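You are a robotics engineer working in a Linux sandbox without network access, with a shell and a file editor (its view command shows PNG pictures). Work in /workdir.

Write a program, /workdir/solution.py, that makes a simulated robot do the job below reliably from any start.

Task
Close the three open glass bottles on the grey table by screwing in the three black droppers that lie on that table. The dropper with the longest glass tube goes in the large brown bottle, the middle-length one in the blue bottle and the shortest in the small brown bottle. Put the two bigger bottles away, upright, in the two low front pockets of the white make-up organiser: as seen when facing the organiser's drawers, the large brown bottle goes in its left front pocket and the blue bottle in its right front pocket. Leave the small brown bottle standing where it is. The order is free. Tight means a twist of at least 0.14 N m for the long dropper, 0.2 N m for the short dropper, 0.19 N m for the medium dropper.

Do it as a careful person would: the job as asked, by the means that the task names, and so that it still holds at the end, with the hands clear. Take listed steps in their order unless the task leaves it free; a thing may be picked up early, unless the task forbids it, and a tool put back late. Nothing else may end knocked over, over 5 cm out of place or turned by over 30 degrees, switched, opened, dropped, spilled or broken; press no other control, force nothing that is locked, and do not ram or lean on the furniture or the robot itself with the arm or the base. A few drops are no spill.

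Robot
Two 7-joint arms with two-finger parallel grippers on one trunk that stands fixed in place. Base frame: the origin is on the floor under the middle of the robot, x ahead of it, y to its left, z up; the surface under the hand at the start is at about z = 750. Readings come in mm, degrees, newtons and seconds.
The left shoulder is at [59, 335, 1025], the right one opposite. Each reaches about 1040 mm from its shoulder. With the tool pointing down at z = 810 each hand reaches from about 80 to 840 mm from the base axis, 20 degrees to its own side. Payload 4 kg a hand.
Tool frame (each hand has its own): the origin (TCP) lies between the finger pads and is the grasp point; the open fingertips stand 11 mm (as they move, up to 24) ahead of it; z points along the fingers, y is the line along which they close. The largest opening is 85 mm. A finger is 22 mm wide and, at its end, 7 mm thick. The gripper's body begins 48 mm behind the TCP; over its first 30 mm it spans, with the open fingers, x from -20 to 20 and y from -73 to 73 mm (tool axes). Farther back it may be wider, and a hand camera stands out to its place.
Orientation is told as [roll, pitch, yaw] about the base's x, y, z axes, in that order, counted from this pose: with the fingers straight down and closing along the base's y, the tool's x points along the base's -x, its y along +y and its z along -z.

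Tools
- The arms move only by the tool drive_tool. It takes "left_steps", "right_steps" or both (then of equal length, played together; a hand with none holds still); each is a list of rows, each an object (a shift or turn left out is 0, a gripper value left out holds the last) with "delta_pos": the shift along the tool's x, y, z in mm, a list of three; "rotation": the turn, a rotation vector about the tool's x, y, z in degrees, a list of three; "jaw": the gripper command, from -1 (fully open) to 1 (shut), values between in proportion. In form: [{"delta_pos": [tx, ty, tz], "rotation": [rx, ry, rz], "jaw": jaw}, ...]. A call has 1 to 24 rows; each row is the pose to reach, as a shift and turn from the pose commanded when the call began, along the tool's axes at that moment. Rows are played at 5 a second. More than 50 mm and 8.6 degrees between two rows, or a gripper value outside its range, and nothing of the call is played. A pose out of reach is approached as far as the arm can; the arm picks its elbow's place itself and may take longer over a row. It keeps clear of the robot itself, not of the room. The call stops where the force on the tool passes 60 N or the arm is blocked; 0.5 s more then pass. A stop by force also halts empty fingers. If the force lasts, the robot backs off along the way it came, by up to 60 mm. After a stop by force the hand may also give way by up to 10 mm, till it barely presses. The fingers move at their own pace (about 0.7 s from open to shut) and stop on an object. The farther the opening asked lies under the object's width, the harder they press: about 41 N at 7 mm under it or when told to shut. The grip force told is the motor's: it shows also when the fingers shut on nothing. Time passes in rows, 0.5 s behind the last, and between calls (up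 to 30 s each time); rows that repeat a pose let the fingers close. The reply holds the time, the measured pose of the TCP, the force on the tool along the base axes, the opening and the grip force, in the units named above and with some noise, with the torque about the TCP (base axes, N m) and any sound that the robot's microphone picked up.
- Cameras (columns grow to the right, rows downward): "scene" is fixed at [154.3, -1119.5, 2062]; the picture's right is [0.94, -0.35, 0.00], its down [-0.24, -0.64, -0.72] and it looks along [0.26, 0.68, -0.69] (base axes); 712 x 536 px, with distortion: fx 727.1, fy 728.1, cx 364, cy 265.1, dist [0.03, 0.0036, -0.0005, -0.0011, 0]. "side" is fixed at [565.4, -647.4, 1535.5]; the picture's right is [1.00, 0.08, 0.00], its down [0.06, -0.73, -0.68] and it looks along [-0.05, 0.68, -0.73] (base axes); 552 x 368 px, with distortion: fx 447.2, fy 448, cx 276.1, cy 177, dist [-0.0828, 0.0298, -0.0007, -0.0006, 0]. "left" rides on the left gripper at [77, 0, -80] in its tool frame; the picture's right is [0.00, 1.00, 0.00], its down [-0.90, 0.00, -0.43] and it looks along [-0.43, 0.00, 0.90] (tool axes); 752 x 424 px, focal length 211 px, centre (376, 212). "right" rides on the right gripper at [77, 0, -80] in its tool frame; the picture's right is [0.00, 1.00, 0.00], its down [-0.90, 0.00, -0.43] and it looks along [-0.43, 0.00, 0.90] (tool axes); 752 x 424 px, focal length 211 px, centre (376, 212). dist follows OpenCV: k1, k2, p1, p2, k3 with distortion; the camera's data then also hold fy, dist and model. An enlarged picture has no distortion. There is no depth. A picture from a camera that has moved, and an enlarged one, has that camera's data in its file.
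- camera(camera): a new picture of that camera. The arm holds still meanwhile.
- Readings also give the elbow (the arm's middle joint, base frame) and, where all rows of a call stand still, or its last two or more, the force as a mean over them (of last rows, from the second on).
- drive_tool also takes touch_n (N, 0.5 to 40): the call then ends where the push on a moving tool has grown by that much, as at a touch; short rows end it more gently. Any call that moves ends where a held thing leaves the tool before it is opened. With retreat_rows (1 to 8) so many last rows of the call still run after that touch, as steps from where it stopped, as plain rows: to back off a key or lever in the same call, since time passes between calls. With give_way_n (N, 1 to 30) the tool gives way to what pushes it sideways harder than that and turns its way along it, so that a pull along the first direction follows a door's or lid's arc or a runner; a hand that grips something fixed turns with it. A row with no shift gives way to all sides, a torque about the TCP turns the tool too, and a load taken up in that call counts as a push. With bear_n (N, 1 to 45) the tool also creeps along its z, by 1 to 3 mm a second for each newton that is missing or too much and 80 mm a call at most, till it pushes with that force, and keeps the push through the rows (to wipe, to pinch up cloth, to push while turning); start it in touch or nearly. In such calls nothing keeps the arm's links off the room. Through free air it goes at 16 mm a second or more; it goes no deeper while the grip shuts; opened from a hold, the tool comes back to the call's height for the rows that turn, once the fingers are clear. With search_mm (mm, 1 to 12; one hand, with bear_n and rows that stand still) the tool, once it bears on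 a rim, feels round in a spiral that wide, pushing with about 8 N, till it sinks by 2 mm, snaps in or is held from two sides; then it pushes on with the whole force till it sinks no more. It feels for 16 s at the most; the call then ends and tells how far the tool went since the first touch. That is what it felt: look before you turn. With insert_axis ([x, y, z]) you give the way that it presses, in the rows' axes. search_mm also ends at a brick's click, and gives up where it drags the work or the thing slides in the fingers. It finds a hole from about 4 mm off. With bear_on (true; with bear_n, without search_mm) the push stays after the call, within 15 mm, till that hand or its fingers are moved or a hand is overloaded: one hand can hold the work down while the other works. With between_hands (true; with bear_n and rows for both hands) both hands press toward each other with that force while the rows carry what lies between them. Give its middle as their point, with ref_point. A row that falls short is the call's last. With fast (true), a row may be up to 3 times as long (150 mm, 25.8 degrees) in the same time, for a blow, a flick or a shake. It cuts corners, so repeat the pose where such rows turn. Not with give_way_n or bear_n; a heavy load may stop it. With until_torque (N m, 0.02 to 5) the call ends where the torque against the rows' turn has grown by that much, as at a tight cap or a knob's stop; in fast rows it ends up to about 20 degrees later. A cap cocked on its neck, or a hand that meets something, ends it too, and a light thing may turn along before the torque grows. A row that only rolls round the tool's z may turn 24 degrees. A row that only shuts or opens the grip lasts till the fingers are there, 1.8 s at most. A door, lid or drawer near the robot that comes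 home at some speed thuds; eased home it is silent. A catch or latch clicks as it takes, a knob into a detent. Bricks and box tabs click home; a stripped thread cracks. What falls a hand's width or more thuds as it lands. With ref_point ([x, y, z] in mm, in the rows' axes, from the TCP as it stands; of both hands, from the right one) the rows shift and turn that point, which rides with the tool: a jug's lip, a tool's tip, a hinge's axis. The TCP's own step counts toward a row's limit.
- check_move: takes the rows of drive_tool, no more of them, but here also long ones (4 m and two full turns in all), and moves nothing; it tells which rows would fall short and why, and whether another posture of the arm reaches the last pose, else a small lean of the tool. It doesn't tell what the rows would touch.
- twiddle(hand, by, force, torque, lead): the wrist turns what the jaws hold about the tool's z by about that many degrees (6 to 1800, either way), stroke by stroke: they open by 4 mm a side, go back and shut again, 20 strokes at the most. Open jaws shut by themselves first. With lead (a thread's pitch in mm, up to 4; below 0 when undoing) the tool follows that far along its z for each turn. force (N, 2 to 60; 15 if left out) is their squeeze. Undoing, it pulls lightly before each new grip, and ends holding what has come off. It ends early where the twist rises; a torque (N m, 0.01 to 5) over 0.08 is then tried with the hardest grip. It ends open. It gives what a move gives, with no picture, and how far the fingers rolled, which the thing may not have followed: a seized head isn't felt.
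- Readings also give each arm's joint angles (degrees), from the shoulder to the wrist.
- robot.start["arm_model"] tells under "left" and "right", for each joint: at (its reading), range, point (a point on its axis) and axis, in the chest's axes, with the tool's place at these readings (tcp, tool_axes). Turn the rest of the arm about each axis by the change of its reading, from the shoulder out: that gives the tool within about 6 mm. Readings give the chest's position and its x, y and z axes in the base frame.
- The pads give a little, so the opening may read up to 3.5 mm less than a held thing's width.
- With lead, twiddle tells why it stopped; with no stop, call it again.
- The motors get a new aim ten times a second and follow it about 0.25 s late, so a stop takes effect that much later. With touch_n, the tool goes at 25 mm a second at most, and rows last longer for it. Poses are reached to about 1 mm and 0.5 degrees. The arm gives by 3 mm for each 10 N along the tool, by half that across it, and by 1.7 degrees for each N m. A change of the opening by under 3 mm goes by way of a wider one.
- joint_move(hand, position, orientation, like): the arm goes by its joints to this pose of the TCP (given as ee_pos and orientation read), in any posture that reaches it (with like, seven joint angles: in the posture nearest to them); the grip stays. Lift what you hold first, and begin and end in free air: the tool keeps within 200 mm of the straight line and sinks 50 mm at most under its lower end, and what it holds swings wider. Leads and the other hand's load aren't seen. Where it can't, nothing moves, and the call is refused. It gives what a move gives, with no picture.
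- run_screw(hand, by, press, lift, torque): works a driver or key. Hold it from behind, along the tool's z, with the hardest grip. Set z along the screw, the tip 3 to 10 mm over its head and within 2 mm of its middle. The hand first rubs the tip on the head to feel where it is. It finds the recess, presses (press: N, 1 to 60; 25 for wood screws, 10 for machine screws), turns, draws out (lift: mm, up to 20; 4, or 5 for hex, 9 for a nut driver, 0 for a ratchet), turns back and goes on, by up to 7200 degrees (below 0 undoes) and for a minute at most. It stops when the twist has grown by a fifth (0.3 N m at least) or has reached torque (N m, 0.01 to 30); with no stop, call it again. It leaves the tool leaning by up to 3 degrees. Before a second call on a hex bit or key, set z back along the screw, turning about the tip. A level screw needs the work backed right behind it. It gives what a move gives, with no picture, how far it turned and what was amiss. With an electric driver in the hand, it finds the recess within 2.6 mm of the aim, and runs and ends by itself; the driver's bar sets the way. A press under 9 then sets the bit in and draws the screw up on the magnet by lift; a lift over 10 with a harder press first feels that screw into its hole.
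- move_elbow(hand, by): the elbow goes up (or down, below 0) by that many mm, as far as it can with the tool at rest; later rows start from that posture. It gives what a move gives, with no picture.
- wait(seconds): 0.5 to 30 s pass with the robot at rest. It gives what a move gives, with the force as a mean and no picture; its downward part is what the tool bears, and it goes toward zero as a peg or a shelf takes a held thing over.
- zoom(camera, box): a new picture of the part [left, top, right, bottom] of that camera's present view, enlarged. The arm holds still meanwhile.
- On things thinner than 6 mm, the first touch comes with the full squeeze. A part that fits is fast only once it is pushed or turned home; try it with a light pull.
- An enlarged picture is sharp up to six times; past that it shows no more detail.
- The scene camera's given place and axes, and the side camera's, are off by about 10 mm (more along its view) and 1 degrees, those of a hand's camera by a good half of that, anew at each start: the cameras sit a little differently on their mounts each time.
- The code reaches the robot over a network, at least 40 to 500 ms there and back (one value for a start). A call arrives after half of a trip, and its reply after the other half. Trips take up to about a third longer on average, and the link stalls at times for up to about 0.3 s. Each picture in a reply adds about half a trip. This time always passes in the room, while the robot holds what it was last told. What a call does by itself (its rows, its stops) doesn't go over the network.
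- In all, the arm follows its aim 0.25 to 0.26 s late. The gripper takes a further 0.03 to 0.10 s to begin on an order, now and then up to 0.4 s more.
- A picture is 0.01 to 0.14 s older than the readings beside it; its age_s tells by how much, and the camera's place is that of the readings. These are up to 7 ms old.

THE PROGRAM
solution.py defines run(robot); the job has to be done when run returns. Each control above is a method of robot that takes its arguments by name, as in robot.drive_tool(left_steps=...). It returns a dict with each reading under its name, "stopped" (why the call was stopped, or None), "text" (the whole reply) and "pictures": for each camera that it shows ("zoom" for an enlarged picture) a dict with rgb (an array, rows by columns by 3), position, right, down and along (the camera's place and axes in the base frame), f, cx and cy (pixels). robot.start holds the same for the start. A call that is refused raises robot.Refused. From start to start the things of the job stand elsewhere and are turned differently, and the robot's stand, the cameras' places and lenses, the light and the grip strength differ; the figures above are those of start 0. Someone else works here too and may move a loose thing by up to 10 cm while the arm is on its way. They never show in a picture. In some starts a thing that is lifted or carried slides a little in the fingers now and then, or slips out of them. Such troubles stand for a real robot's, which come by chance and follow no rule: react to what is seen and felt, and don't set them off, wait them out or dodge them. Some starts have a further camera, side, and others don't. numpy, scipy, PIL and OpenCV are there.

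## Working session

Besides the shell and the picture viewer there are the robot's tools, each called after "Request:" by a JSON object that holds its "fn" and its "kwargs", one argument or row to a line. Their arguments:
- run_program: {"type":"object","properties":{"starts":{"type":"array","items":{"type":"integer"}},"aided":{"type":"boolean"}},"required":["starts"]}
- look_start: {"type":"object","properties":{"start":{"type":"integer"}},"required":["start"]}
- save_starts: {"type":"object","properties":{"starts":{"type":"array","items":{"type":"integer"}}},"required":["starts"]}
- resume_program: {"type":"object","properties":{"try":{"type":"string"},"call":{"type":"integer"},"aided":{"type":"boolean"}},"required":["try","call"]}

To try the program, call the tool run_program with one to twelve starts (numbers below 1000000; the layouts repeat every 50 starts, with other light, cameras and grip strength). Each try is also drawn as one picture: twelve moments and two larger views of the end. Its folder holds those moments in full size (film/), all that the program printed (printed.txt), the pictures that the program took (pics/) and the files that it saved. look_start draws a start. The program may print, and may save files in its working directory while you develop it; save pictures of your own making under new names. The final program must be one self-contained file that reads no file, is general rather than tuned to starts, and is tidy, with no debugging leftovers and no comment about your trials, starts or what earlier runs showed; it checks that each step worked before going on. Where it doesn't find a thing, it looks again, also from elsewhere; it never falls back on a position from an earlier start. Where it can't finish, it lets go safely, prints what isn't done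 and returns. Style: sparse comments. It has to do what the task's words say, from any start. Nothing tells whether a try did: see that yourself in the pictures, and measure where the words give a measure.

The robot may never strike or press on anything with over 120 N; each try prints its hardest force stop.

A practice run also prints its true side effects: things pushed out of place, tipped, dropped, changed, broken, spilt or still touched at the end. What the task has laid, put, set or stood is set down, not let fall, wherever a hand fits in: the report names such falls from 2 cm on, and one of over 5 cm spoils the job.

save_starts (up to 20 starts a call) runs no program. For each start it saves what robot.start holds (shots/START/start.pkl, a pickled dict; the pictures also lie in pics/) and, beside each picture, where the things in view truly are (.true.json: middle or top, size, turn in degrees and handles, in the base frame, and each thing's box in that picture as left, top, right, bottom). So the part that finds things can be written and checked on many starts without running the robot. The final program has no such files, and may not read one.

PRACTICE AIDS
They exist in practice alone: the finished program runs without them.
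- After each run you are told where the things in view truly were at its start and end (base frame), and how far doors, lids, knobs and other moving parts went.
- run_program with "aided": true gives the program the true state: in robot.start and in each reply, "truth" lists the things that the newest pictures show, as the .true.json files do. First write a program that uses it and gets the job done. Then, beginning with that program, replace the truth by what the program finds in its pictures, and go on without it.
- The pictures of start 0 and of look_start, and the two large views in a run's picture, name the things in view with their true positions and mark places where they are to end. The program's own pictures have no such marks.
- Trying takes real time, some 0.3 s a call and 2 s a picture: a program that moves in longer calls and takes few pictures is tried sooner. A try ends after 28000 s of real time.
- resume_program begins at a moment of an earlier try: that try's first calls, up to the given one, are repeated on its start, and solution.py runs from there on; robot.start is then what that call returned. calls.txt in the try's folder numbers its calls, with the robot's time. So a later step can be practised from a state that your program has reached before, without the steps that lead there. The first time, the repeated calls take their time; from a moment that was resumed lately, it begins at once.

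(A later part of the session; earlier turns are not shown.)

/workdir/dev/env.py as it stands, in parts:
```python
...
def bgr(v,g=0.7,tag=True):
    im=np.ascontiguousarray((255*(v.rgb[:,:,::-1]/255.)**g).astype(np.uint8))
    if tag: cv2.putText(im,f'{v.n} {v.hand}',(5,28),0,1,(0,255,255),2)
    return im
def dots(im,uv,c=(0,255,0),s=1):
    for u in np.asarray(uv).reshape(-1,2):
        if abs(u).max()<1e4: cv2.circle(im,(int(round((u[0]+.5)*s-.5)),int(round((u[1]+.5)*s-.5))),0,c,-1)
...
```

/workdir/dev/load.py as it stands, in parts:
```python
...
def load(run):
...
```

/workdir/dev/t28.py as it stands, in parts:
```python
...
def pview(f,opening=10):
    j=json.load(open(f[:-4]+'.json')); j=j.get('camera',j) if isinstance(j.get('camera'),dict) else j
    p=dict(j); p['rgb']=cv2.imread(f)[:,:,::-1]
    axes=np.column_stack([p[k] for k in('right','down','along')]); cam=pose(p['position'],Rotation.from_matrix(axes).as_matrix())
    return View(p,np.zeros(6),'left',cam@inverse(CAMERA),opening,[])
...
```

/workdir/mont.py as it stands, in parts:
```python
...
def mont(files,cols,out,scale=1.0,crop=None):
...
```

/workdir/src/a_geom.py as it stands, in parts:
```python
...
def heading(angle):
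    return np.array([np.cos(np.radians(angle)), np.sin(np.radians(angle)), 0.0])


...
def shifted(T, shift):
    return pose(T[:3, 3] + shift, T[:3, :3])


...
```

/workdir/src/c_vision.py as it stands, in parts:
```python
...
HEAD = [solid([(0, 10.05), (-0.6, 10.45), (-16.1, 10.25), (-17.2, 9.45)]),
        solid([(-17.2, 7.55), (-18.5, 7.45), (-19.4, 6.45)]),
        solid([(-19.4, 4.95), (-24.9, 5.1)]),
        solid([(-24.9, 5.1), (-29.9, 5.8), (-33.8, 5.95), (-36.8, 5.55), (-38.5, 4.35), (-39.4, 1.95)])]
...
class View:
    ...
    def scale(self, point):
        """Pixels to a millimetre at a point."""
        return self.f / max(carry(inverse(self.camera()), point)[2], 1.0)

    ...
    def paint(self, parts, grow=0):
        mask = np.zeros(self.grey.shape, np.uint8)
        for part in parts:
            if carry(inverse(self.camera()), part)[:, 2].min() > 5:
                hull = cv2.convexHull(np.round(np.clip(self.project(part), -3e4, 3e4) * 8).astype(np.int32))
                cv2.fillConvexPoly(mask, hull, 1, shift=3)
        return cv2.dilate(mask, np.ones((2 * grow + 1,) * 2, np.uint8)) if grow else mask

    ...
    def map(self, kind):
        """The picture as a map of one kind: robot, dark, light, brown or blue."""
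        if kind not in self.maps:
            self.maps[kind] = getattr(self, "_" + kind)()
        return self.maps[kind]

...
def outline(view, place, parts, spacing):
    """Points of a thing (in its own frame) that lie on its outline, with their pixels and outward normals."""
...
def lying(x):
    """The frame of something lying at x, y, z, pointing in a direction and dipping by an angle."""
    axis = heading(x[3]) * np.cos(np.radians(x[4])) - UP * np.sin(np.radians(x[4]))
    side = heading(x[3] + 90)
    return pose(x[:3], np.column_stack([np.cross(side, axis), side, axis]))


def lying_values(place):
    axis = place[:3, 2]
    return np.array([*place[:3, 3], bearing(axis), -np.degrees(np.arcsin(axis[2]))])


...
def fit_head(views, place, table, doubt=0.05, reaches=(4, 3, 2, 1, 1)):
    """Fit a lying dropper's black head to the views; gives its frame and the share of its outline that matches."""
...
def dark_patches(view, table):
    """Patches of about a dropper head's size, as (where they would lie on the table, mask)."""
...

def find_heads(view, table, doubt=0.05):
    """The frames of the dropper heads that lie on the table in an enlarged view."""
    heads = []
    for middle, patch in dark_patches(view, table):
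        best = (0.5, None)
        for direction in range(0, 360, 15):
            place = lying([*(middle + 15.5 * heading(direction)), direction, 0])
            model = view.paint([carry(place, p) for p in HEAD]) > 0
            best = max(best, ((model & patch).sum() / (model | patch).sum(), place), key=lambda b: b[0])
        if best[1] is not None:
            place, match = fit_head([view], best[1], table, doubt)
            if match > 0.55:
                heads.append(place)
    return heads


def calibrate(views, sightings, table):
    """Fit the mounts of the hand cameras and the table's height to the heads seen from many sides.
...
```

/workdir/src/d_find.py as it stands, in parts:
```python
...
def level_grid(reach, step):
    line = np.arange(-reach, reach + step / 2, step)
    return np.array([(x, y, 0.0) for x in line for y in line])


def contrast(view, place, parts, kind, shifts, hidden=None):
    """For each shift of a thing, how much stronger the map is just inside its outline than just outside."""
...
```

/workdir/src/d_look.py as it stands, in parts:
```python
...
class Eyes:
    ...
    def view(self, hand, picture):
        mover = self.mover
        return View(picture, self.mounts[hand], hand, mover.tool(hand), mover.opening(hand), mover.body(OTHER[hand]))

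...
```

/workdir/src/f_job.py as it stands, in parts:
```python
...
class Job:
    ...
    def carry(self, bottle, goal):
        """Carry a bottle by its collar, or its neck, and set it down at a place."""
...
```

```bash
cd /workdir && cat src/d_look.py; cat dev/env.py; cat final.py; cat build.sh
```

```text
# ---------------------------------------------------------------- looking

# Ways to look, as (direction toward the hand's own side, lean, distance, camera up); overviews begin with their aim.
OVERVIEWS = [((660, 0), (-15, 50, 370, True)), ((520, 0), (0, 0, 340, False)), ((680, 220), (-35, 50, 330, True)),
             ((520, 260), (0, 0, 340, False)), ((700, -160), (-10, 40, 340, True)), ((720, 420), (0, 35, 340, True))]
CALIBRATION = [(0, -10, 300, False), (0, 30, 175, False), (170, 0, 250, False), (0, 45, 240, True),
               (-70, 45, 175, True), (90, 0, 230, False), (-40, 35, 210, True), (0, 10, 220, False)]


class Eyes:
    """Finds the things of the job with the hand cameras."""

    def __init__(self, mover, bottles):
        self.mover, self.room, self.bottles = mover, mover.room, bottles
        self.droppers = [b.dropper for b in bottles]
        self.mounts = {h: np.zeros(6) for h in HANDS}
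        self.doubt = 3.0

    def view(self, hand, picture):
        mover = self.mover
        return View(picture, self.mounts[hand], hand, mover.tool(hand), mover.opening(hand), mover.body(OTHER[hand]))

    def wide(self, hand):
        self.mover.call("wait", seconds=0.5)
        return self.view(hand, self.mover.call("camera", camera=hand)["pictures"][hand])

    def close(self, hand, points, margin):
        """An enlarged picture of the points, or None where they are out of view."""
        lens, mount = self.mover.robot.start["pictures"][hand], self.mounts[hand]
        p = carry(inverse(self.mover.tool(hand) @ CAMERA @ pose(mount[:3], turn(mount[3:]))), np.atleast_2d(points))
        if p[:, 2].max() < 30:
            return None
        p[:, 2] = np.maximum(p[:, 2], 30)
        size = np.array(lens["rgb"].shape[1::-1])
        pixels = np.clip((lens["cx"], lens["cy"]) + lens["f"] * p[:, :2] / p[:, 2:], 0, size)
        middle = (pixels.min(0) + pixels.max(0)) / 2
        if (middle < 15).any() or (middle > size - 15).any():
            return None
        needed = np.ptp(pixels, axis=0) / 2 + margin * lens["f"] / p[:, 2].min()
        half = size * np.clip((needed / size).max(), 1 / 12, 0.45)
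        middle = np.clip(middle, half, size - half)
        box = [int(round(v)) for v in (*(middle - half), *(middle + half))]
        return self.view(hand, self.mover.call("zoom", camera=hand, box=box)["pictures"]["zoom"])

    def look_at(self, hand, target, way):
        """Bring a hand's camera to look at a point; False where the arm can't get there."""
        direction, lean, distance, camera_up = way
        axes = slant(SIDE[hand] * direction, lean, camera_up)
        goal = tool_at(target, axes, carry(CAMERA, (0, -0.15 * distance, distance)))
        return self.mover.reach(hand, goal)

    def heads(self, wide):
        """The dropper heads that lie in a wide view."""
        found = [h for middle, _ in dark_patches(wide, self.room.table) for h in self.heads_at(wide.hand, middle, 32)]
        return [h for k, h in enumerate(found) if all(norm(h[:3, 3] - g[:3, 3]) > 12 for g in found[:k])]

    def heads_at(self, hand, point, margin):
        view = self.close(hand, point, margin)
        return [] if view is None else find_heads(view, self.room.table, self.doubt)

    def tube_view(self, hand, head):
        return self.close(hand, carry(head, [(0, 0, -5), (0, 0, 112)]), 12)

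    def spot_dropper(self, hand, dropper):
        """Look for a dropper where it was last seen; True if it lies there or close by."""
        self.mover.call("wait", seconds=0.5)
        for head in self.heads_at(hand, carry(dropper.place, (0, 0, -16)), 34):
            if norm(head[:3, 3] - dropper.place[:3, 3]) < 30:
                dropper.place = head
                return True
        return False

    def cover(self, view, thing):
        """Where bottles may hide another thing in a view."""
        others = [b for b in self.bottles if b is not thing and b.place is not None]
        return view.paint_balls([ball for b in others for ball in b.balls()])

    def gone(self, hand, apart):
        """The things on the table that should show plainly to a hand's camera, and do not."""
        wide = self.wide(hand)
        for thing in self.room.things:
            if thing is not apart and thing.place is not None and self.room.before(thing.place[:3, 3]):
                parts, kind = (glass(thing), thing.colour) if thing in self.bottles else (HEAD, "dark")
                pixels = wide.project(carry(thing.place, np.vstack(parts)))
                hidden = sample(wide.map("robot") | self.cover(wide, thing), pixels).mean()
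                if wide.inside(pixels, 6).all() and hidden < 0.15 and wide.scale(thing.place[:3, 3]) > 0.6:
                    log('  near', thing.name, wide.scale(thing.place[:3, 3]) * 100, contrast(wide, thing.place, parts, kind, level_grid(3, 1.5)).max() * 100)
                    if contrast(wide, thing.place, parts, kind, level_grid(3, 1.5)).max() < 0.18:
                        yield thing

    def spot_bottle(self, hand, bottle, guess=None):
        """Look for a bottle where it was last seen, or at a guess; True if it stands there or close by."""
        guess = bottle.place if guess is None else guess
        if guess[2, 2] < 0.9:
            return self.spot_fallen(hand, bottle, carry(bottle.collar(guess), (0, 0, -16)))
        ends = carry(guess, [(0, 0, 0), (0, 0, bottle.height + 25 * bottle.capped)])
        view = self.close(hand, ends, bottle.radius + 8)
        if view is None:
            return False
        if bottle.capped:
            place, score = fit_cap(view, bottle, guess)
            found = score > 0.42
        else:
            hidden, shifts = self.cover(view, bottle), level_grid(14, 2.0)
            scores = contrast(view, guess, glass(bottle), bottle.colour, shifts, hidden)
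            scores[len(shifts) // 2] += 0.1 * (guess is bottle.place)
            place, score = fit_bottle([view], bottle, shifted(guess, shifts[scores.argmax()]), hidden)
            found = score > (0.33 if bottle.colour == "brown" else 0.2)
        log('  spot', bottle.name, hand, place[:3, 3], score * 100, truth=bottle)
        if found:
            bottle.place = place
        return found

    def spot_fallen(self, hand, bottle, point):
        """Look for a closed bottle that lies on the table with its head near a point."""
        view = self.close(hand, point, 34)
        for head in find_heads(view, self.room.table + bottle.radius - COLLAR_RADIUS) if view else []:
            place = lying([*lying_values(head)[:4], 0]) @ inverse(bottle.collar(np.eye(4)))
            whole = self.close(hand, carry(place, [(0, 0, 0), (0, 0, bottle.height)]), bottle.radius + 8)
            score = contrast(whole, place, glass(bottle)[:1], bottle.colour, [(0, 0, 0)])[0] if whole else 0.0
            log('  fallen', bottle.name, hand, carry(place, bottle.height / 2 * UP), score * 100, truth=bottle)
            if score > 0.12:
                bottle.place = place
                return True
        return False

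    def find_bottle(self, wide, bottle):
        """Look for a bottle in its pocket, where it was, and wherever a wide view hints at it."""
        hand, room = wide.hand, self.room
        if bottle.closed and bottle.pocket:
            bottle.stowed = self.spot_bottle(hand, bottle, pose(room.goal(bottle)))
            if bottle.stowed:
                return True
        guesses = [guess for _, guess in find_bottles(wide, bottle, room.table, self.cover(wide, bottle))]
        guesses = ([] if bottle.place is None else [bottle.place]) + guesses
        if any(self.spot_bottle(hand, bottle, guess) for guess in [g for g in guesses if room.before(g[:3, 3])][:4]):
            return True
        patches = dark_patches(wide, room.table + bottle.radius - COLLAR_RADIUS) if bottle.capped else []
        return any(self.spot_fallen(hand, bottle, point) for point, _ in patches if room.before(point))

    def spot_organiser(self, wide):
        score, guess = find_knobs(wide, self.room.table)
        view = self.close(wide.hand, carry(guess, WIRES.reshape(-1, 3)), 25) if score > 0.3 else None
        if view is not None:
            score, guess = find_knobs(view, self.room.table)
            if score > 0.45:
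                place, score = fit_organiser(view, guess)
                if score > 0.55:
                    self.room.organiser = place
                    return True
        return False

    def overviews(self):
        """Wide views of the table from one place after another."""
        for (x, y), way in OVERVIEWS:
            for hand in sorted(HANDS, key=lambda h: (self.mover.held[h] is not None, self.mover.resting(h))):
                if self.mover.held[hand] is None and self.mover.rest(OTHER[hand]) and self.look_at(
                        hand, (x, SIDE[hand] * y, self.room.table + 30), way):
                    yield self.wide(hand)
                    if not y:
                        break

    def search(self, bottles, heads, organiser):
        """Look over the table till these bottles, so many dropper heads and the organiser are seen.

        Gives the heads, each with the length of its tube.
        """
        found = []
        for wide in self.overviews():
            organiser = organiser and not self.spot_organiser(wide)
            bottles = [bottle for bottle in bottles if not self.find_bottle(wide, bottle)]
            caps = [b.collar(b.place) for b in self.bottles if b.capped and b.place is not None]
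            for head in self.heads(wide) if len(found) < heads else []:
                if all(norm((head - other)[:2, 3]) > 22 for other in caps + [h for h, _ in found]):
                    view = self.tube_view(wide.hand, head) if self.doubt < 1 else None
                    found.append((head, view and tube_length([view], head)))
            if not bottles and not organiser and len(found) >= heads:
                break
        for bottle in bottles:
            bottle.place = None
        return found

    def calibrate(self, heads):
        """Look at the heads from many sides to correct the cameras; gives the heads with views of their tubes."""
        sightings, tubes = [{} for _ in heads], [[] for _ in heads]
        for hand in sorted(HANDS, key=self.mover.resting):
            self.mover.rest(OTHER[hand])
            own = sorted(heads, key=lambda h: -SIDE[hand] * h[1, 3])[:2]
            target, count = np.mean([carry(h, (0, 0, -16)) for h in own], 0), 0
            for way in CALIBRATION:
                if count < 5 and self.look_at(hand, target, way):
                    self.mover.call("wait", seconds=0.5)
                    seen = False
                    for head, sighting, tube in zip(heads, sightings, tubes):
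                        middle = carry(head, (0, 0, -16))
                        view = self.close(hand, middle, 38) if norm(middle - target) < 200 else None
                        for place in find_heads(view, self.room.table, self.doubt) if view else []:
                            if norm((place[:3, 3] - head[:3, 3])[:2]) < 35:
                                sighting[view], seen = place, True
                                if sum(v.hand == hand for v in sighting) < 3:
                                    tube.append(self.tube_view(hand, place))
                    count += seen
        kept = [k for k, sighting in enumerate(sightings) if len(sighting) > 1]
        sightings = [sightings[k] for k in kept]
        if any(sum(v.hand == h for s in sightings for v in s) < 4 for h in HANDS):
            raise Trouble("too few good views of the droppers to correct the cameras")
        for _ in range(2):
            self.room.table, heads, match = calibrate([v for s in sightings for v in s], sightings, self.room.table)
            if min(match.values()) > 0.4:
                break
            sightings = [{v: p for v, p in s.items() if match[v] > 0.4} or s for s in sightings]
        self.doubt = 0.3
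        return [(head, [v for v in tubes[k] if v]) for head, k in zip(heads, kept)]

    def survey(self):
        heads = [head for head, _ in self.search(self.bottles, 3, True)]
        if not heads or self.room.organiser is None:
            raise Trouble("the droppers or the organiser are not to be seen")
        for dropper, head in zip(self.droppers, heads):
            dropper.place = head
        measured = [(head, tube_length(views, head) if views else None) for head, views in self.calibrate(heads)]
        log('tubes', np.array([m[1] for m in measured], float))
        self.name_droppers(measured, self.droppers)
        self.search(self.bottles, 0, True)

    def review(self):
        """Find everything anew."""
        loose = [b.dropper for b in self.bottles if not b.capped]
        measured = self.search(self.bottles, len(loose), True)
        for dropper in loose[:]:
            same = [k for k, (head, _) in enumerate(measured)
                    if dropper.place is not None and np.abs(head - dropper.place)[:3, 3].max() < 5]
            if same:
                dropper.place = measured.pop(same[0])[0]
                loose.remove(dropper)
        self.name_droppers(measured, loose)
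        for bottle in self.bottles:
            if not bottle.capped and bottle.dropper.place is None and bottle.standing():
                bottle.capped = self.capped(bottle)

    def capped(self, bottle):
        """Whether a dropper sits in the bottle's neck."""
        for wide in self.overviews():
            view = self.close(wide.hand, carry(bottle.collar(bottle.place), (0, 0, -20)), 40)
            if view is not None:
                place, score = fit_cap(view, bottle, bottle.place)
                return score > 0.42 and norm((place - bottle.place)[:3, 3]) < 12
        return False

    @staticmethod
    def name_droppers(measured, droppers):
        """Give each dropper the head whose tube has its length."""
        def mismatch(order):
            return sum(abs(length - d.tube) ** 1.5 for (_, length), d in zip(order, droppers) if length)

        measured = measured + [(None, None)] * (len(droppers) - len(measured))
        best = min(itertools.permutations(measured, len(droppers)), key=mismatch)
        for dropper, (head, _) in zip(droppers, best):
            dropper.place = head
import sys,glob,time,os; sys.path.insert(0,'/workdir/dev'); sys.path.insert(0,'/workdir')
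for _f in sorted(glob.glob('/workdir/src/[a-z]_*.py')): exec(compile(open(_f).read(),_f,'exec'))
from load import *; from mont import mont
np.set_printoptions(precision=2,suppress=True,linewidth=200)
def tool_of(st,h): return pose(st[h+'_ee_pos'],Rotation.from_euler('xyz',st[h+'_orientation'],degrees=True).as_matrix()@TOOL_DOWN)
def views_of(run,mounts=None,kinds=('camera','zoom'),a=0,b=10**9):
    mounts=mounts or {h:np.zeros(6) for h in HANDS}; st={}; V=[]; truth={}
    for n,name,k,d in load(run):
        st.update(d)
        for t in d.get('truth',[]) or []: truth[t['name']]=t
        if n>b: break
        if name in kinds and n>=a:
            for c,p in d['pictures'].items():
                h=k.get('camera',c)
                if h not in HANDS: continue
                o=OTHER[h]
                v=View(p,mounts[h],h,tool_of(st,h),st[h+'_width'],moved_balls(tool_of(st,o),hand_balls(float(np.clip(st[o+'_width'],0,85))))); v.n=n; v.truth=dict(truth); v.state=dict(st); V.append(v)
    return V,mounts,truth
def bgr(v,g=0.7,tag=True):
    im=np.ascontiguousarray((255*(v.rgb[:,:,::-1]/255.)**g).astype(np.uint8))
    if tag: cv2.putText(im,f'{v.n} {v.hand}',(5,28),0,1,(0,255,255),2)
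    return im
def dots(im,uv,c=(0,255,0),s=1):
    for u in np.asarray(uv).reshape(-1,2):
        if abs(u).max()<1e4: cv2.circle(im,(int(round((u[0]+.5)*s-.5)),int(round((u[1]+.5)*s-.5))),0,c,-1)
def log(*a,**k): pass
import re
def mounts_of(run):
    l=[l for l in open(f'/workdir/runs/{run}/log.txt') if 'survey' in l][0]
    return {h:np.array(re.search(h+r'=\[(.*?)\]',l).group(1).split(),float) for h in HANDS}
import glob,re,ast,collections
s=''.join(open(f).read() for f in sorted(glob.glob('/workdir/src/[a-z]_*.py')))
s='\n'.join(l for l in s.split('\n') if not re.match(r'\s*log\(',l))
t=ast.parse(s); assert not re.search(r'(?<![.\w])log\(',s)
open('/workdir/solution.py','w').write(s)
words=collections.Counter(re.findall(r'[A-Za-z_]\w*',s))
defs=set()
for n in ast.walk(t):
    if isinstance(n,(ast.FunctionDef,ast.ClassDef)): defs.add(n.name)
    if isinstance(n,ast.Name) and isinstance(n.ctx,ast.Store): defs.add(n.id)
    if isinstance(n,ast.Attribute) and isinstance(n.ctx,ast.Store): defs.add(n.attr)
print('once:',[d for d in defs if words[d]<2])
loads={n.attr for n in ast.walk(t) if isinstance(n,ast.Attribute) and isinstance(n.ctx,ast.Load)}
print('attrs never read:',{n.attr for n in ast.walk(t) if isinstance(n,ast.Attribute) and isinstance(n.ctx,ast.Store)}-loads)
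for f in ast.walk(t):
    if isinstance(f,ast.FunctionDef):
        st={n.id for n in ast.walk(f) if isinstance(n,ast.Name) and isinstance(n.ctx,ast.Store)}|{a.arg for a in f.args.args}
        ld={n.id for n in ast.walk(f) if isinstance(n,ast.Name) and isinstance(n.ctx,ast.Load)}
        if st-ld-{'_','self'}: print('unused in',f.name,st-ld-{'_','self'})
print('long:',[(i+1,len(l)) for i,l in enumerate(s.split('\n')) if len(l)>120]); print(len(s.split('\n')),'lines')
#!/bin/bash
cd /workdir; cat src/[a-z]_*.py dev/rec.py "$@" > solution.py
```

```bash
cd /workdir && nproc && cat > dev/t29.py <<'EOF'
exec(open('/workdir/dev/t28.py').read().split("if __name__")[0])
from multiprocessing import Pool
import pickle
def one(f):
    try: v=pview(f)
    except Exception as e: return f,None
    out=[]
    for middle,patch in dark_patches(v,750):
        best=(0.0,None)
        for d in range(0,360,15):
            place=lying([*(middle+15.5*heading(d)),d,0]); model=v.paint([carry(place,p) for p in HEAD])>0
            best=max(best,((model&patch).sum()/(model|patch).sum(),place),key=lambda b:b[0])
        if best[0]<=0.4: continue
        pl,m=fit_head([v],best[1],750,3.0)
        # search by contrast of the outline
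        x=lying_values(best[1]); top=(-1,None)
        shifts=level_grid(6,1.0)
        for a in range(-20,21,4):
            d=x[3]+a; place=lying([*(middle+15.5*heading(d)),d,0])
            s=contrast(v,place,HEAD,'dark',shifts)
            top=max(top,(s.max(),shifted(place,shifts[s.argmax()])),key=lambda b:b[0])
        pl2,m2=fit_head([v],top[1],750,3.0,(2,1,1))
        out.append((best[0],m,m2,top[0],lying_values(pl),lying_values(pl2),v.scale(middle)))
    return f,out
if __name__=='__main__':
    fs=[f for r in sorted(glob.glob('/workdir/runs/032_*')) for f in sorted(glob.glob(r+'/pics/*_zoom.png'))[:60]]
    print(len(fs)); t=time.time()
    with Pool(4) as p: R=p.map(one,fs)
    pickle.dump(R,open('/workdir/dev/t29.pkl','wb')); print(time.time()-t)
EOF
OMP_NUM_THREADS=1 python dev/t29.py; cat > dev/t30.py <<'EOF'
import pickle,numpy as np
np.set_printoptions(precision=1,suppress=True,linewidth=200)
R=pickle.load(open('/workdir/dev/t29.pkl','rb')); A=[]
for f,o in R:
    for iou,m,m2,c,a,b,s in o or []:
        A.append((iou,m,m2,c))
        if abs(m-m2)>0.12 and max(m,m2)>0.5: print(f[14:],f'{iou:.2f} {m:.2f} {m2:.2f} {c:.2f} s={s:.1f}',a,b)
A=np.array(A); print(len(A),((A[:,0]>.5)&(A[:,1]>.55)).sum(),((A[:,0]>.5)&(A[:,2]>.55)).sum(),(A[:,2]>.55).sum())
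EOF
python dev/t30.py
```

```text
2
600
93.36778664588928
032_start30/pics/036_zoom.png 0.74 0.41 0.97 0.71 s=4.4 [522.7 100.8 764.1  -9.3  -0. ] [522.5 106.5 759.8  -0.3   2.8]
032_start30/pics/067_zoom.png 0.63 0.33 0.94 0.72 s=4.5 [ 509.  -242.   753.4   -8.3    0.1] [ 512.  -230.5  773.3   -0.8    0. ]
032_start30/pics/074_zoom.png 0.75 0.21 0.53 0.52 s=5.0 [ 483.4 -223.3  769.4  159.9    0.8] [ 488.7 -228.9  767.4 -179.4    1.6]
032_start31/pics/051_zoom.png 0.76 0.82 0.55 0.73 s=4.6 [515.1 111.7 760.4  -0.5   4. ] [515.  110.5 761.   -2.9   2.4]
032_start31/pics/070_zoom.png 0.59 0.33 0.96 0.72 s=4.5 [ 515.7 -237.6  753.2  -12.6    1. ] [ 517.  -229.5  757.2   -0.6    0.2]
032_start32/pics/051_zoom.png 0.73 0.47 0.86 0.65 s=4.7 [518.7 157.6 762.8 -10.4  -1.3] [518.1 163.8 758.1  -0.3   4.1]
032_start32/pics/071_zoom.png 0.49 0.16 0.56 0.55 s=3.2 [ 532.9 -185.2  760.7   20.3    1.2] [ 525.2 -186.4  764.9   -0.9    0.4]
032_start32/pics/076_zoom.png 0.71 0.53 0.33 0.50 s=5.0 [632.2  42.3 742.7  42.4   5.2] [598.7  24.2 762.   64.2  -0.8]
032_start33/pics/038_zoom.png 0.57 0.15 0.59 0.47 s=3.2 [515.1 195.2 760.9 -29.1   0.7] [509.3 204.9 761.4  -0.5   2.3]
032_start33/pics/042_zoom.png 0.82 0.83 0.35 0.83 s=6.1 [ 574.8   60.6  754.8 -105.9   -0.9] [ 556.    68.2  766.4 -109.     1. ]
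032_start33/pics/072_zoom.png 0.57 0.20 0.54 0.63 s=3.1 [ 533.2 -136.9  762.4   10.6    1.2] [ 524.8 -135.9  770.2   -0.7    1. ]
032_start33/pics/077_zoom.png 0.71 0.30 0.58 0.63 s=4.9 [ 582.5   56.7  765.2 -138.3   -3.9] [ 588.2   58.4  766.2 -108.2    1.1]
032_start33/pics/079_zoom.png 0.74 0.32 0.54 0.51 s=5.0 [ 500.7 -131.6  765.8  154.1    0.8] [ 503.5 -135.3  767.8  177.4   -0.2]
032_start34/pics/061_zoom.png 0.71 0.36 0.52 0.69 s=5.4 [525.6 160.7 743.5 -10.5   0.5] [527.5 163.1 748.   -1.7   0.1]
032_start34/pics/074_zoom.png 0.66 0.51 0.30 0.54 s=5.1 [627.7  53.5 743.3  44.    4.1] [611.2  45.  752.3  45.    1.4]
032_start34/pics/076_zoom.png 0.78 0.23 0.52 0.55 s=5.6 [ 486.1 -160.4  771.   152.3   -2.6] [ 504.8 -177.2  762.7  178.4    0.1]
032_start34/pics/147_zoom.png 0.42 0.43 0.56 0.27 s=0.8 [ 894.2 -375.9  756.3  -91.1    1.5] [ 892.4 -370.4  757.7  -90.5    2. ]
032_start35/pics/018_zoom.png 0.83 0.87 0.63 0.83 s=3.7 [ 517.1 -176.4  764.7    0.4   -0.2] [ 517.4 -177.5  760.5   -1.     0.4]
032_start35/pics/043_zoom.png 0.77 0.28 0.83 0.71 s=5.4 [591.6  11.2 762.5 -85.8   1.4] [ 582.5   12.4  767.2 -106.    -0.5]
032_start35/pics/050_zoom.png 0.60 0.27 0.55 0.72 s=5.3 [ 583.8   12.5  763.4 -105.1    1. ] [ 584.8   17.   762.3 -105.4   -0.4]
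032_start35/pics/070_zoom.png 0.55 0.17 0.56 0.60 s=3.2 [ 525.5 -181.4  760.8   29.5    0.7] [ 520.4 -185.2  766.1   -0.6    0.3]
032_start35/pics/171_zoom.png 0.75 0.81 0.65 0.58 s=0.6 [ 891.8 -576.6  758.   -84.4    1.2] [ 888.  -556.3  763.   -72.2    1.3]
032_start36/pics/035_zoom.png 0.57 0.17 0.50 0.46 s=3.2 [532.1 155.2 759.3 -26.3   1. ] [527.  164.9 756.4   0.1   2.3]
032_start37/pics/046_zoom.png 0.80 0.34 0.77 0.77 s=5.5 [ 562.2   70.9  770.9 -113.9   -0.6] [ 578.9   66.   762.  -105.5   -0.2]
032_start37/pics/056_zoom.png 0.82 0.44 0.80 0.63 s=4.9 [515.3 205.8 760.8 -11.2   0.5] [517.6 208.1 765.2  -0.2   4.3]
032_start37/pics/073_zoom.png 0.58 0.24 0.54 0.54 s=3.2 [ 531.1 -120.3  763.8   33.8    0.1] [ 525.2 -127.3  764.1   -0.8    1.1]
032_start37/pics/164_zoom.png 0.76 0.61 0.75 0.61 s=1.0 [ 504.5 -133.7  761.4   34.9    0.7] [ 509.7 -133.1  763.7   -0.     1.3]
032_start37/pics/167_zoom.png 0.78 0.56 0.42 0.54 s=1.0 [ 487.2 -152.6  758.1 -130.1    5.1] [ 492.9 -143.6  761.5 -127.8    4.4]
032_start38/pics/021_zoom.png 0.88 0.89 0.46 0.83 s=3.5 [ 571.7 -182.7  760.2    0.3   -0. ] [ 568.9 -176.4  767.3   -2.     0.7]
032_start38/pics/029_zoom.png 0.77 0.44 0.95 0.68 s=4.4 [570.8 156.5 766.6  -9.3   0.2] [570.5 162.6 761.2  -0.1   2.8]
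032_start38/pics/062_zoom.png 0.55 0.23 0.56 0.50 s=3.1 [ 571.3 -178.5  758.6   29.     1.5] [ 566.7 -179.6  767.8    0.     0.7]
032_start39/pics/022_zoom.png 0.60 0.51 0.90 0.82 s=3.8 [ 510.3 -130.4  759.8   -5.3    0.8] [ 510.2 -125.1  764.1    0.9   -0.5]
032_start39/pics/047_zoom.png 0.74 0.34 0.93 0.71 s=4.4 [512.5 212.6 758.2 -12.6   2.5] [519.6 213.4 773.6  -0.1   4.9]
032_start39/pics/052_zoom.png 0.82 0.53 0.34 0.66 s=4.6 [522.9 209.5 774.1  -0.9   2.8] [521.6 208.2 771.1  -7.7   1.3]
032_start39/pics/066_zoom.png 0.50 0.26 0.98 0.76 s=4.3 [ 509.5 -137.8  749.1  -12.8    0.3] [ 510.7 -129.8  752.    -0.2   -1. ]
032_start39/pics/121_zoom.png 0.60 0.45 0.92 0.83 s=3.8 [ 510.  -132.1  760.1   -9.2    0.9] [ 510.2 -124.8  764.2    0.8   -0.4]
607 279 290 295
```

```bash
cd /workdir && cp src/c_vision.py dev/c_vision_v1.py && python - <<'EOF'
s=open('src/c_vision.py').read()
a=s.index('def find_heads('); b=s.index('def calibrate(')
new='''def fit_patch(view, middle, patch, table, doubt):
    """The frame of the lying dropper head that makes a dark patch, or None."""
    def laid(direction):
        return lying([*(middle + 15.5 * heading(direction)), direction, 0])

    def overlap(direction):
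        model = view.paint([carry(laid(direction), p) for p in HEAD]) > 0
        return (model & patch).sum() / (model | patch).sum()

    share, direction = max((overlap(d), d) for d in range(0, 360, 15))
    place, match = fit_head([view], laid(direction), table, doubt) if share > 0.5 else (None, 0.0)
    if share > 0.4 and match < 0.7:
        # Glare and shadow distort the patch; the outline's contrast then gives a better start.
        shifts, options = level_grid(7, 1.0), [laid(direction + a) for a in range(-20, 21, 4)]
        scores = np.array([contrast(view, option, HEAD, "dark", shifts) for option in options])
        k, j = np.unravel_index(scores.argmax(), scores.shape)
        other, other_match = fit_head([view], shifted(options[k], shifts[j]), table, doubt, (2, 1, 1))
        if other_match > 0.7:
            return other
    return place if match > 0.55 else None


def find_heads(view, table, doubt=0.05):
    """The frames of the dropper heads that lie on the table in an enlarged view."""
    heads = [fit_patch(view, middle, patch, table, doubt) for middle, patch in dark_patches(view, table)]
    return [head for head in heads if head is not None]


'''
open('src/c_vision.py','w').write(s[:a]+new+s[b:])
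open('dev/old_heads.py','w').write(s[a:b].replace('def find_heads','def old_heads'))
EOF
cat > dev/t31.py <<'EOF'
exec(open('/workdir/dev/t28.py').read().split("if __name__")[0])
exec(open('/workdir/dev/old_heads.py').read())
from multiprocessing import Pool
import pickle
def one(f):
    v=pview(f)
    if v.f<500: return f,None,None
    t=time.time(); o=old_heads(v,750,3.0); t1=time.time(); n=find_heads(v,750,3.0); t2=time.time()
    return f,(o,t1-t),(n,t2-t1)
if __name__=='__main__':
    fs=[f for r in sorted(glob.glob('/workdir/runs/032_*')) for f in sorted(glob.glob(r+'/pics/*_zoom.png'))]
    print(len(fs)); t=time.time()
    with Pool(2) as p: R=p.map(one,fs)
    R=[r for r in R if r[1]]
    print(time.time()-t, len(R), sum(len(r[1][0]) for r in R), sum(len(r[2][0]) for r in R), np.mean([r[1][1] for r in R]), np.mean([r[2][1] for r in R]), max(r[2][1] for r in R))
    ims=[]
    for f,(o,_),(n,_) in R:
        for h in n:
            if not any(np.allclose(h,g) for g in o):
                v=pview(f); v.n=f[23:25]+'/'+f[-12:-9]; im=bgr(v,tag=False)
                for g in o: dots(im,outline(v,g,HEAD,2)[1],(0,0,255))
                uv=outline(v,h,HEAD,2)[1]; dots(im,uv); c=uv.mean(0).astype(int)
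                im=cv2.copyMakeBorder(im,140,140,140,140,0)[c[1]:c[1]+280,c[0]:c[0]+280].copy(); cv2.putText(im,v.n,(5,20),0,0.7,(0,255,255),2); ims.append(im)
    print(len(ims)); mont(ims[:30],6,'v/a.png',0.9)
EOF
OMP_NUM_THREADS=1 python dev/t31.py
```

```text
910
153.85587739944458 802 337 349 0.12710703043569055 0.22248757271992595 2.0888917446136475
13
```

View /workdir/v/a.png

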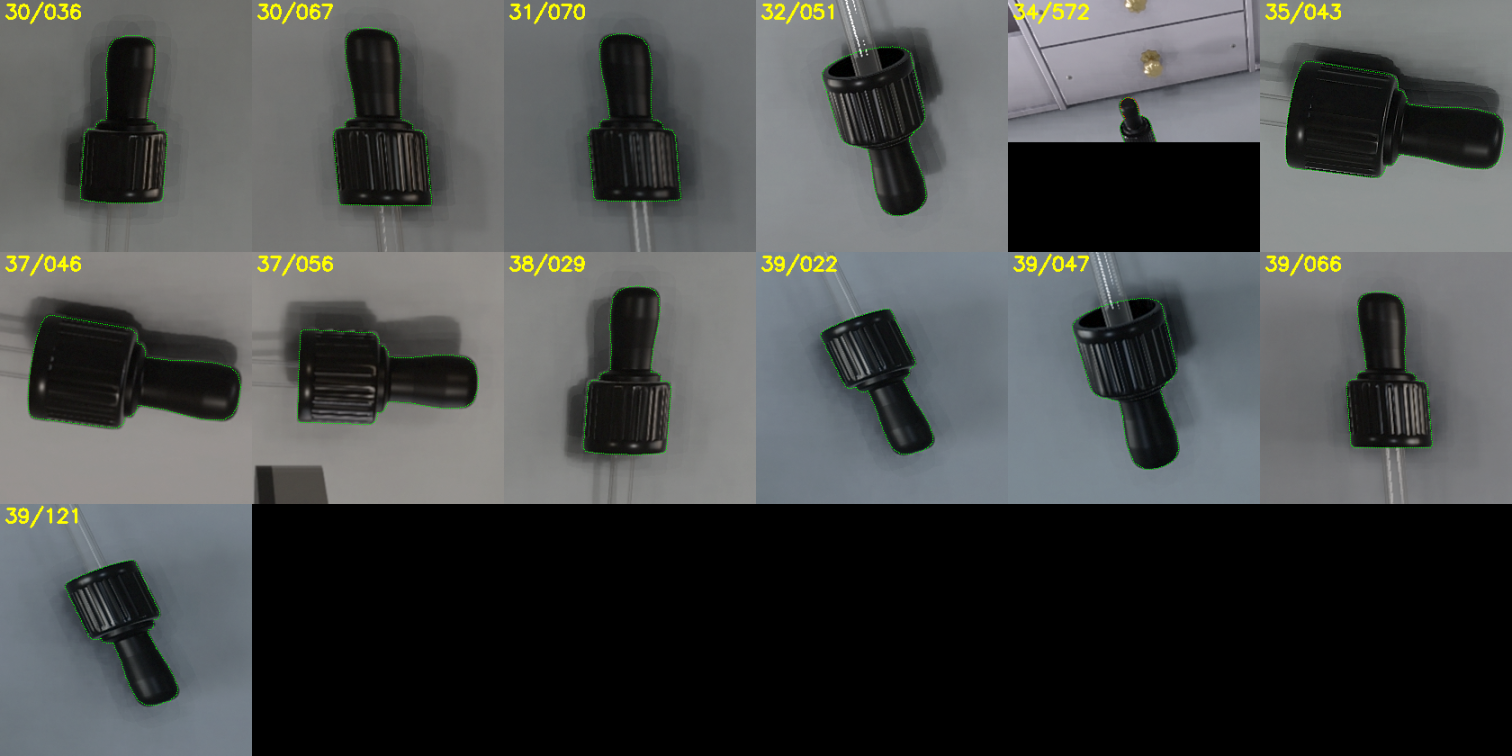

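```bash
cd /workdir && python final.py && cp solution.py dev/final_v2.py && md5sum solution.py
```

```text
once: ['_light', '_brown', '_dark', '_blue', '_robot']
attrs never read: set()
long: []
2010 lines
7ecb02fbf244eec4a245755868ef4a78  solution.py
```

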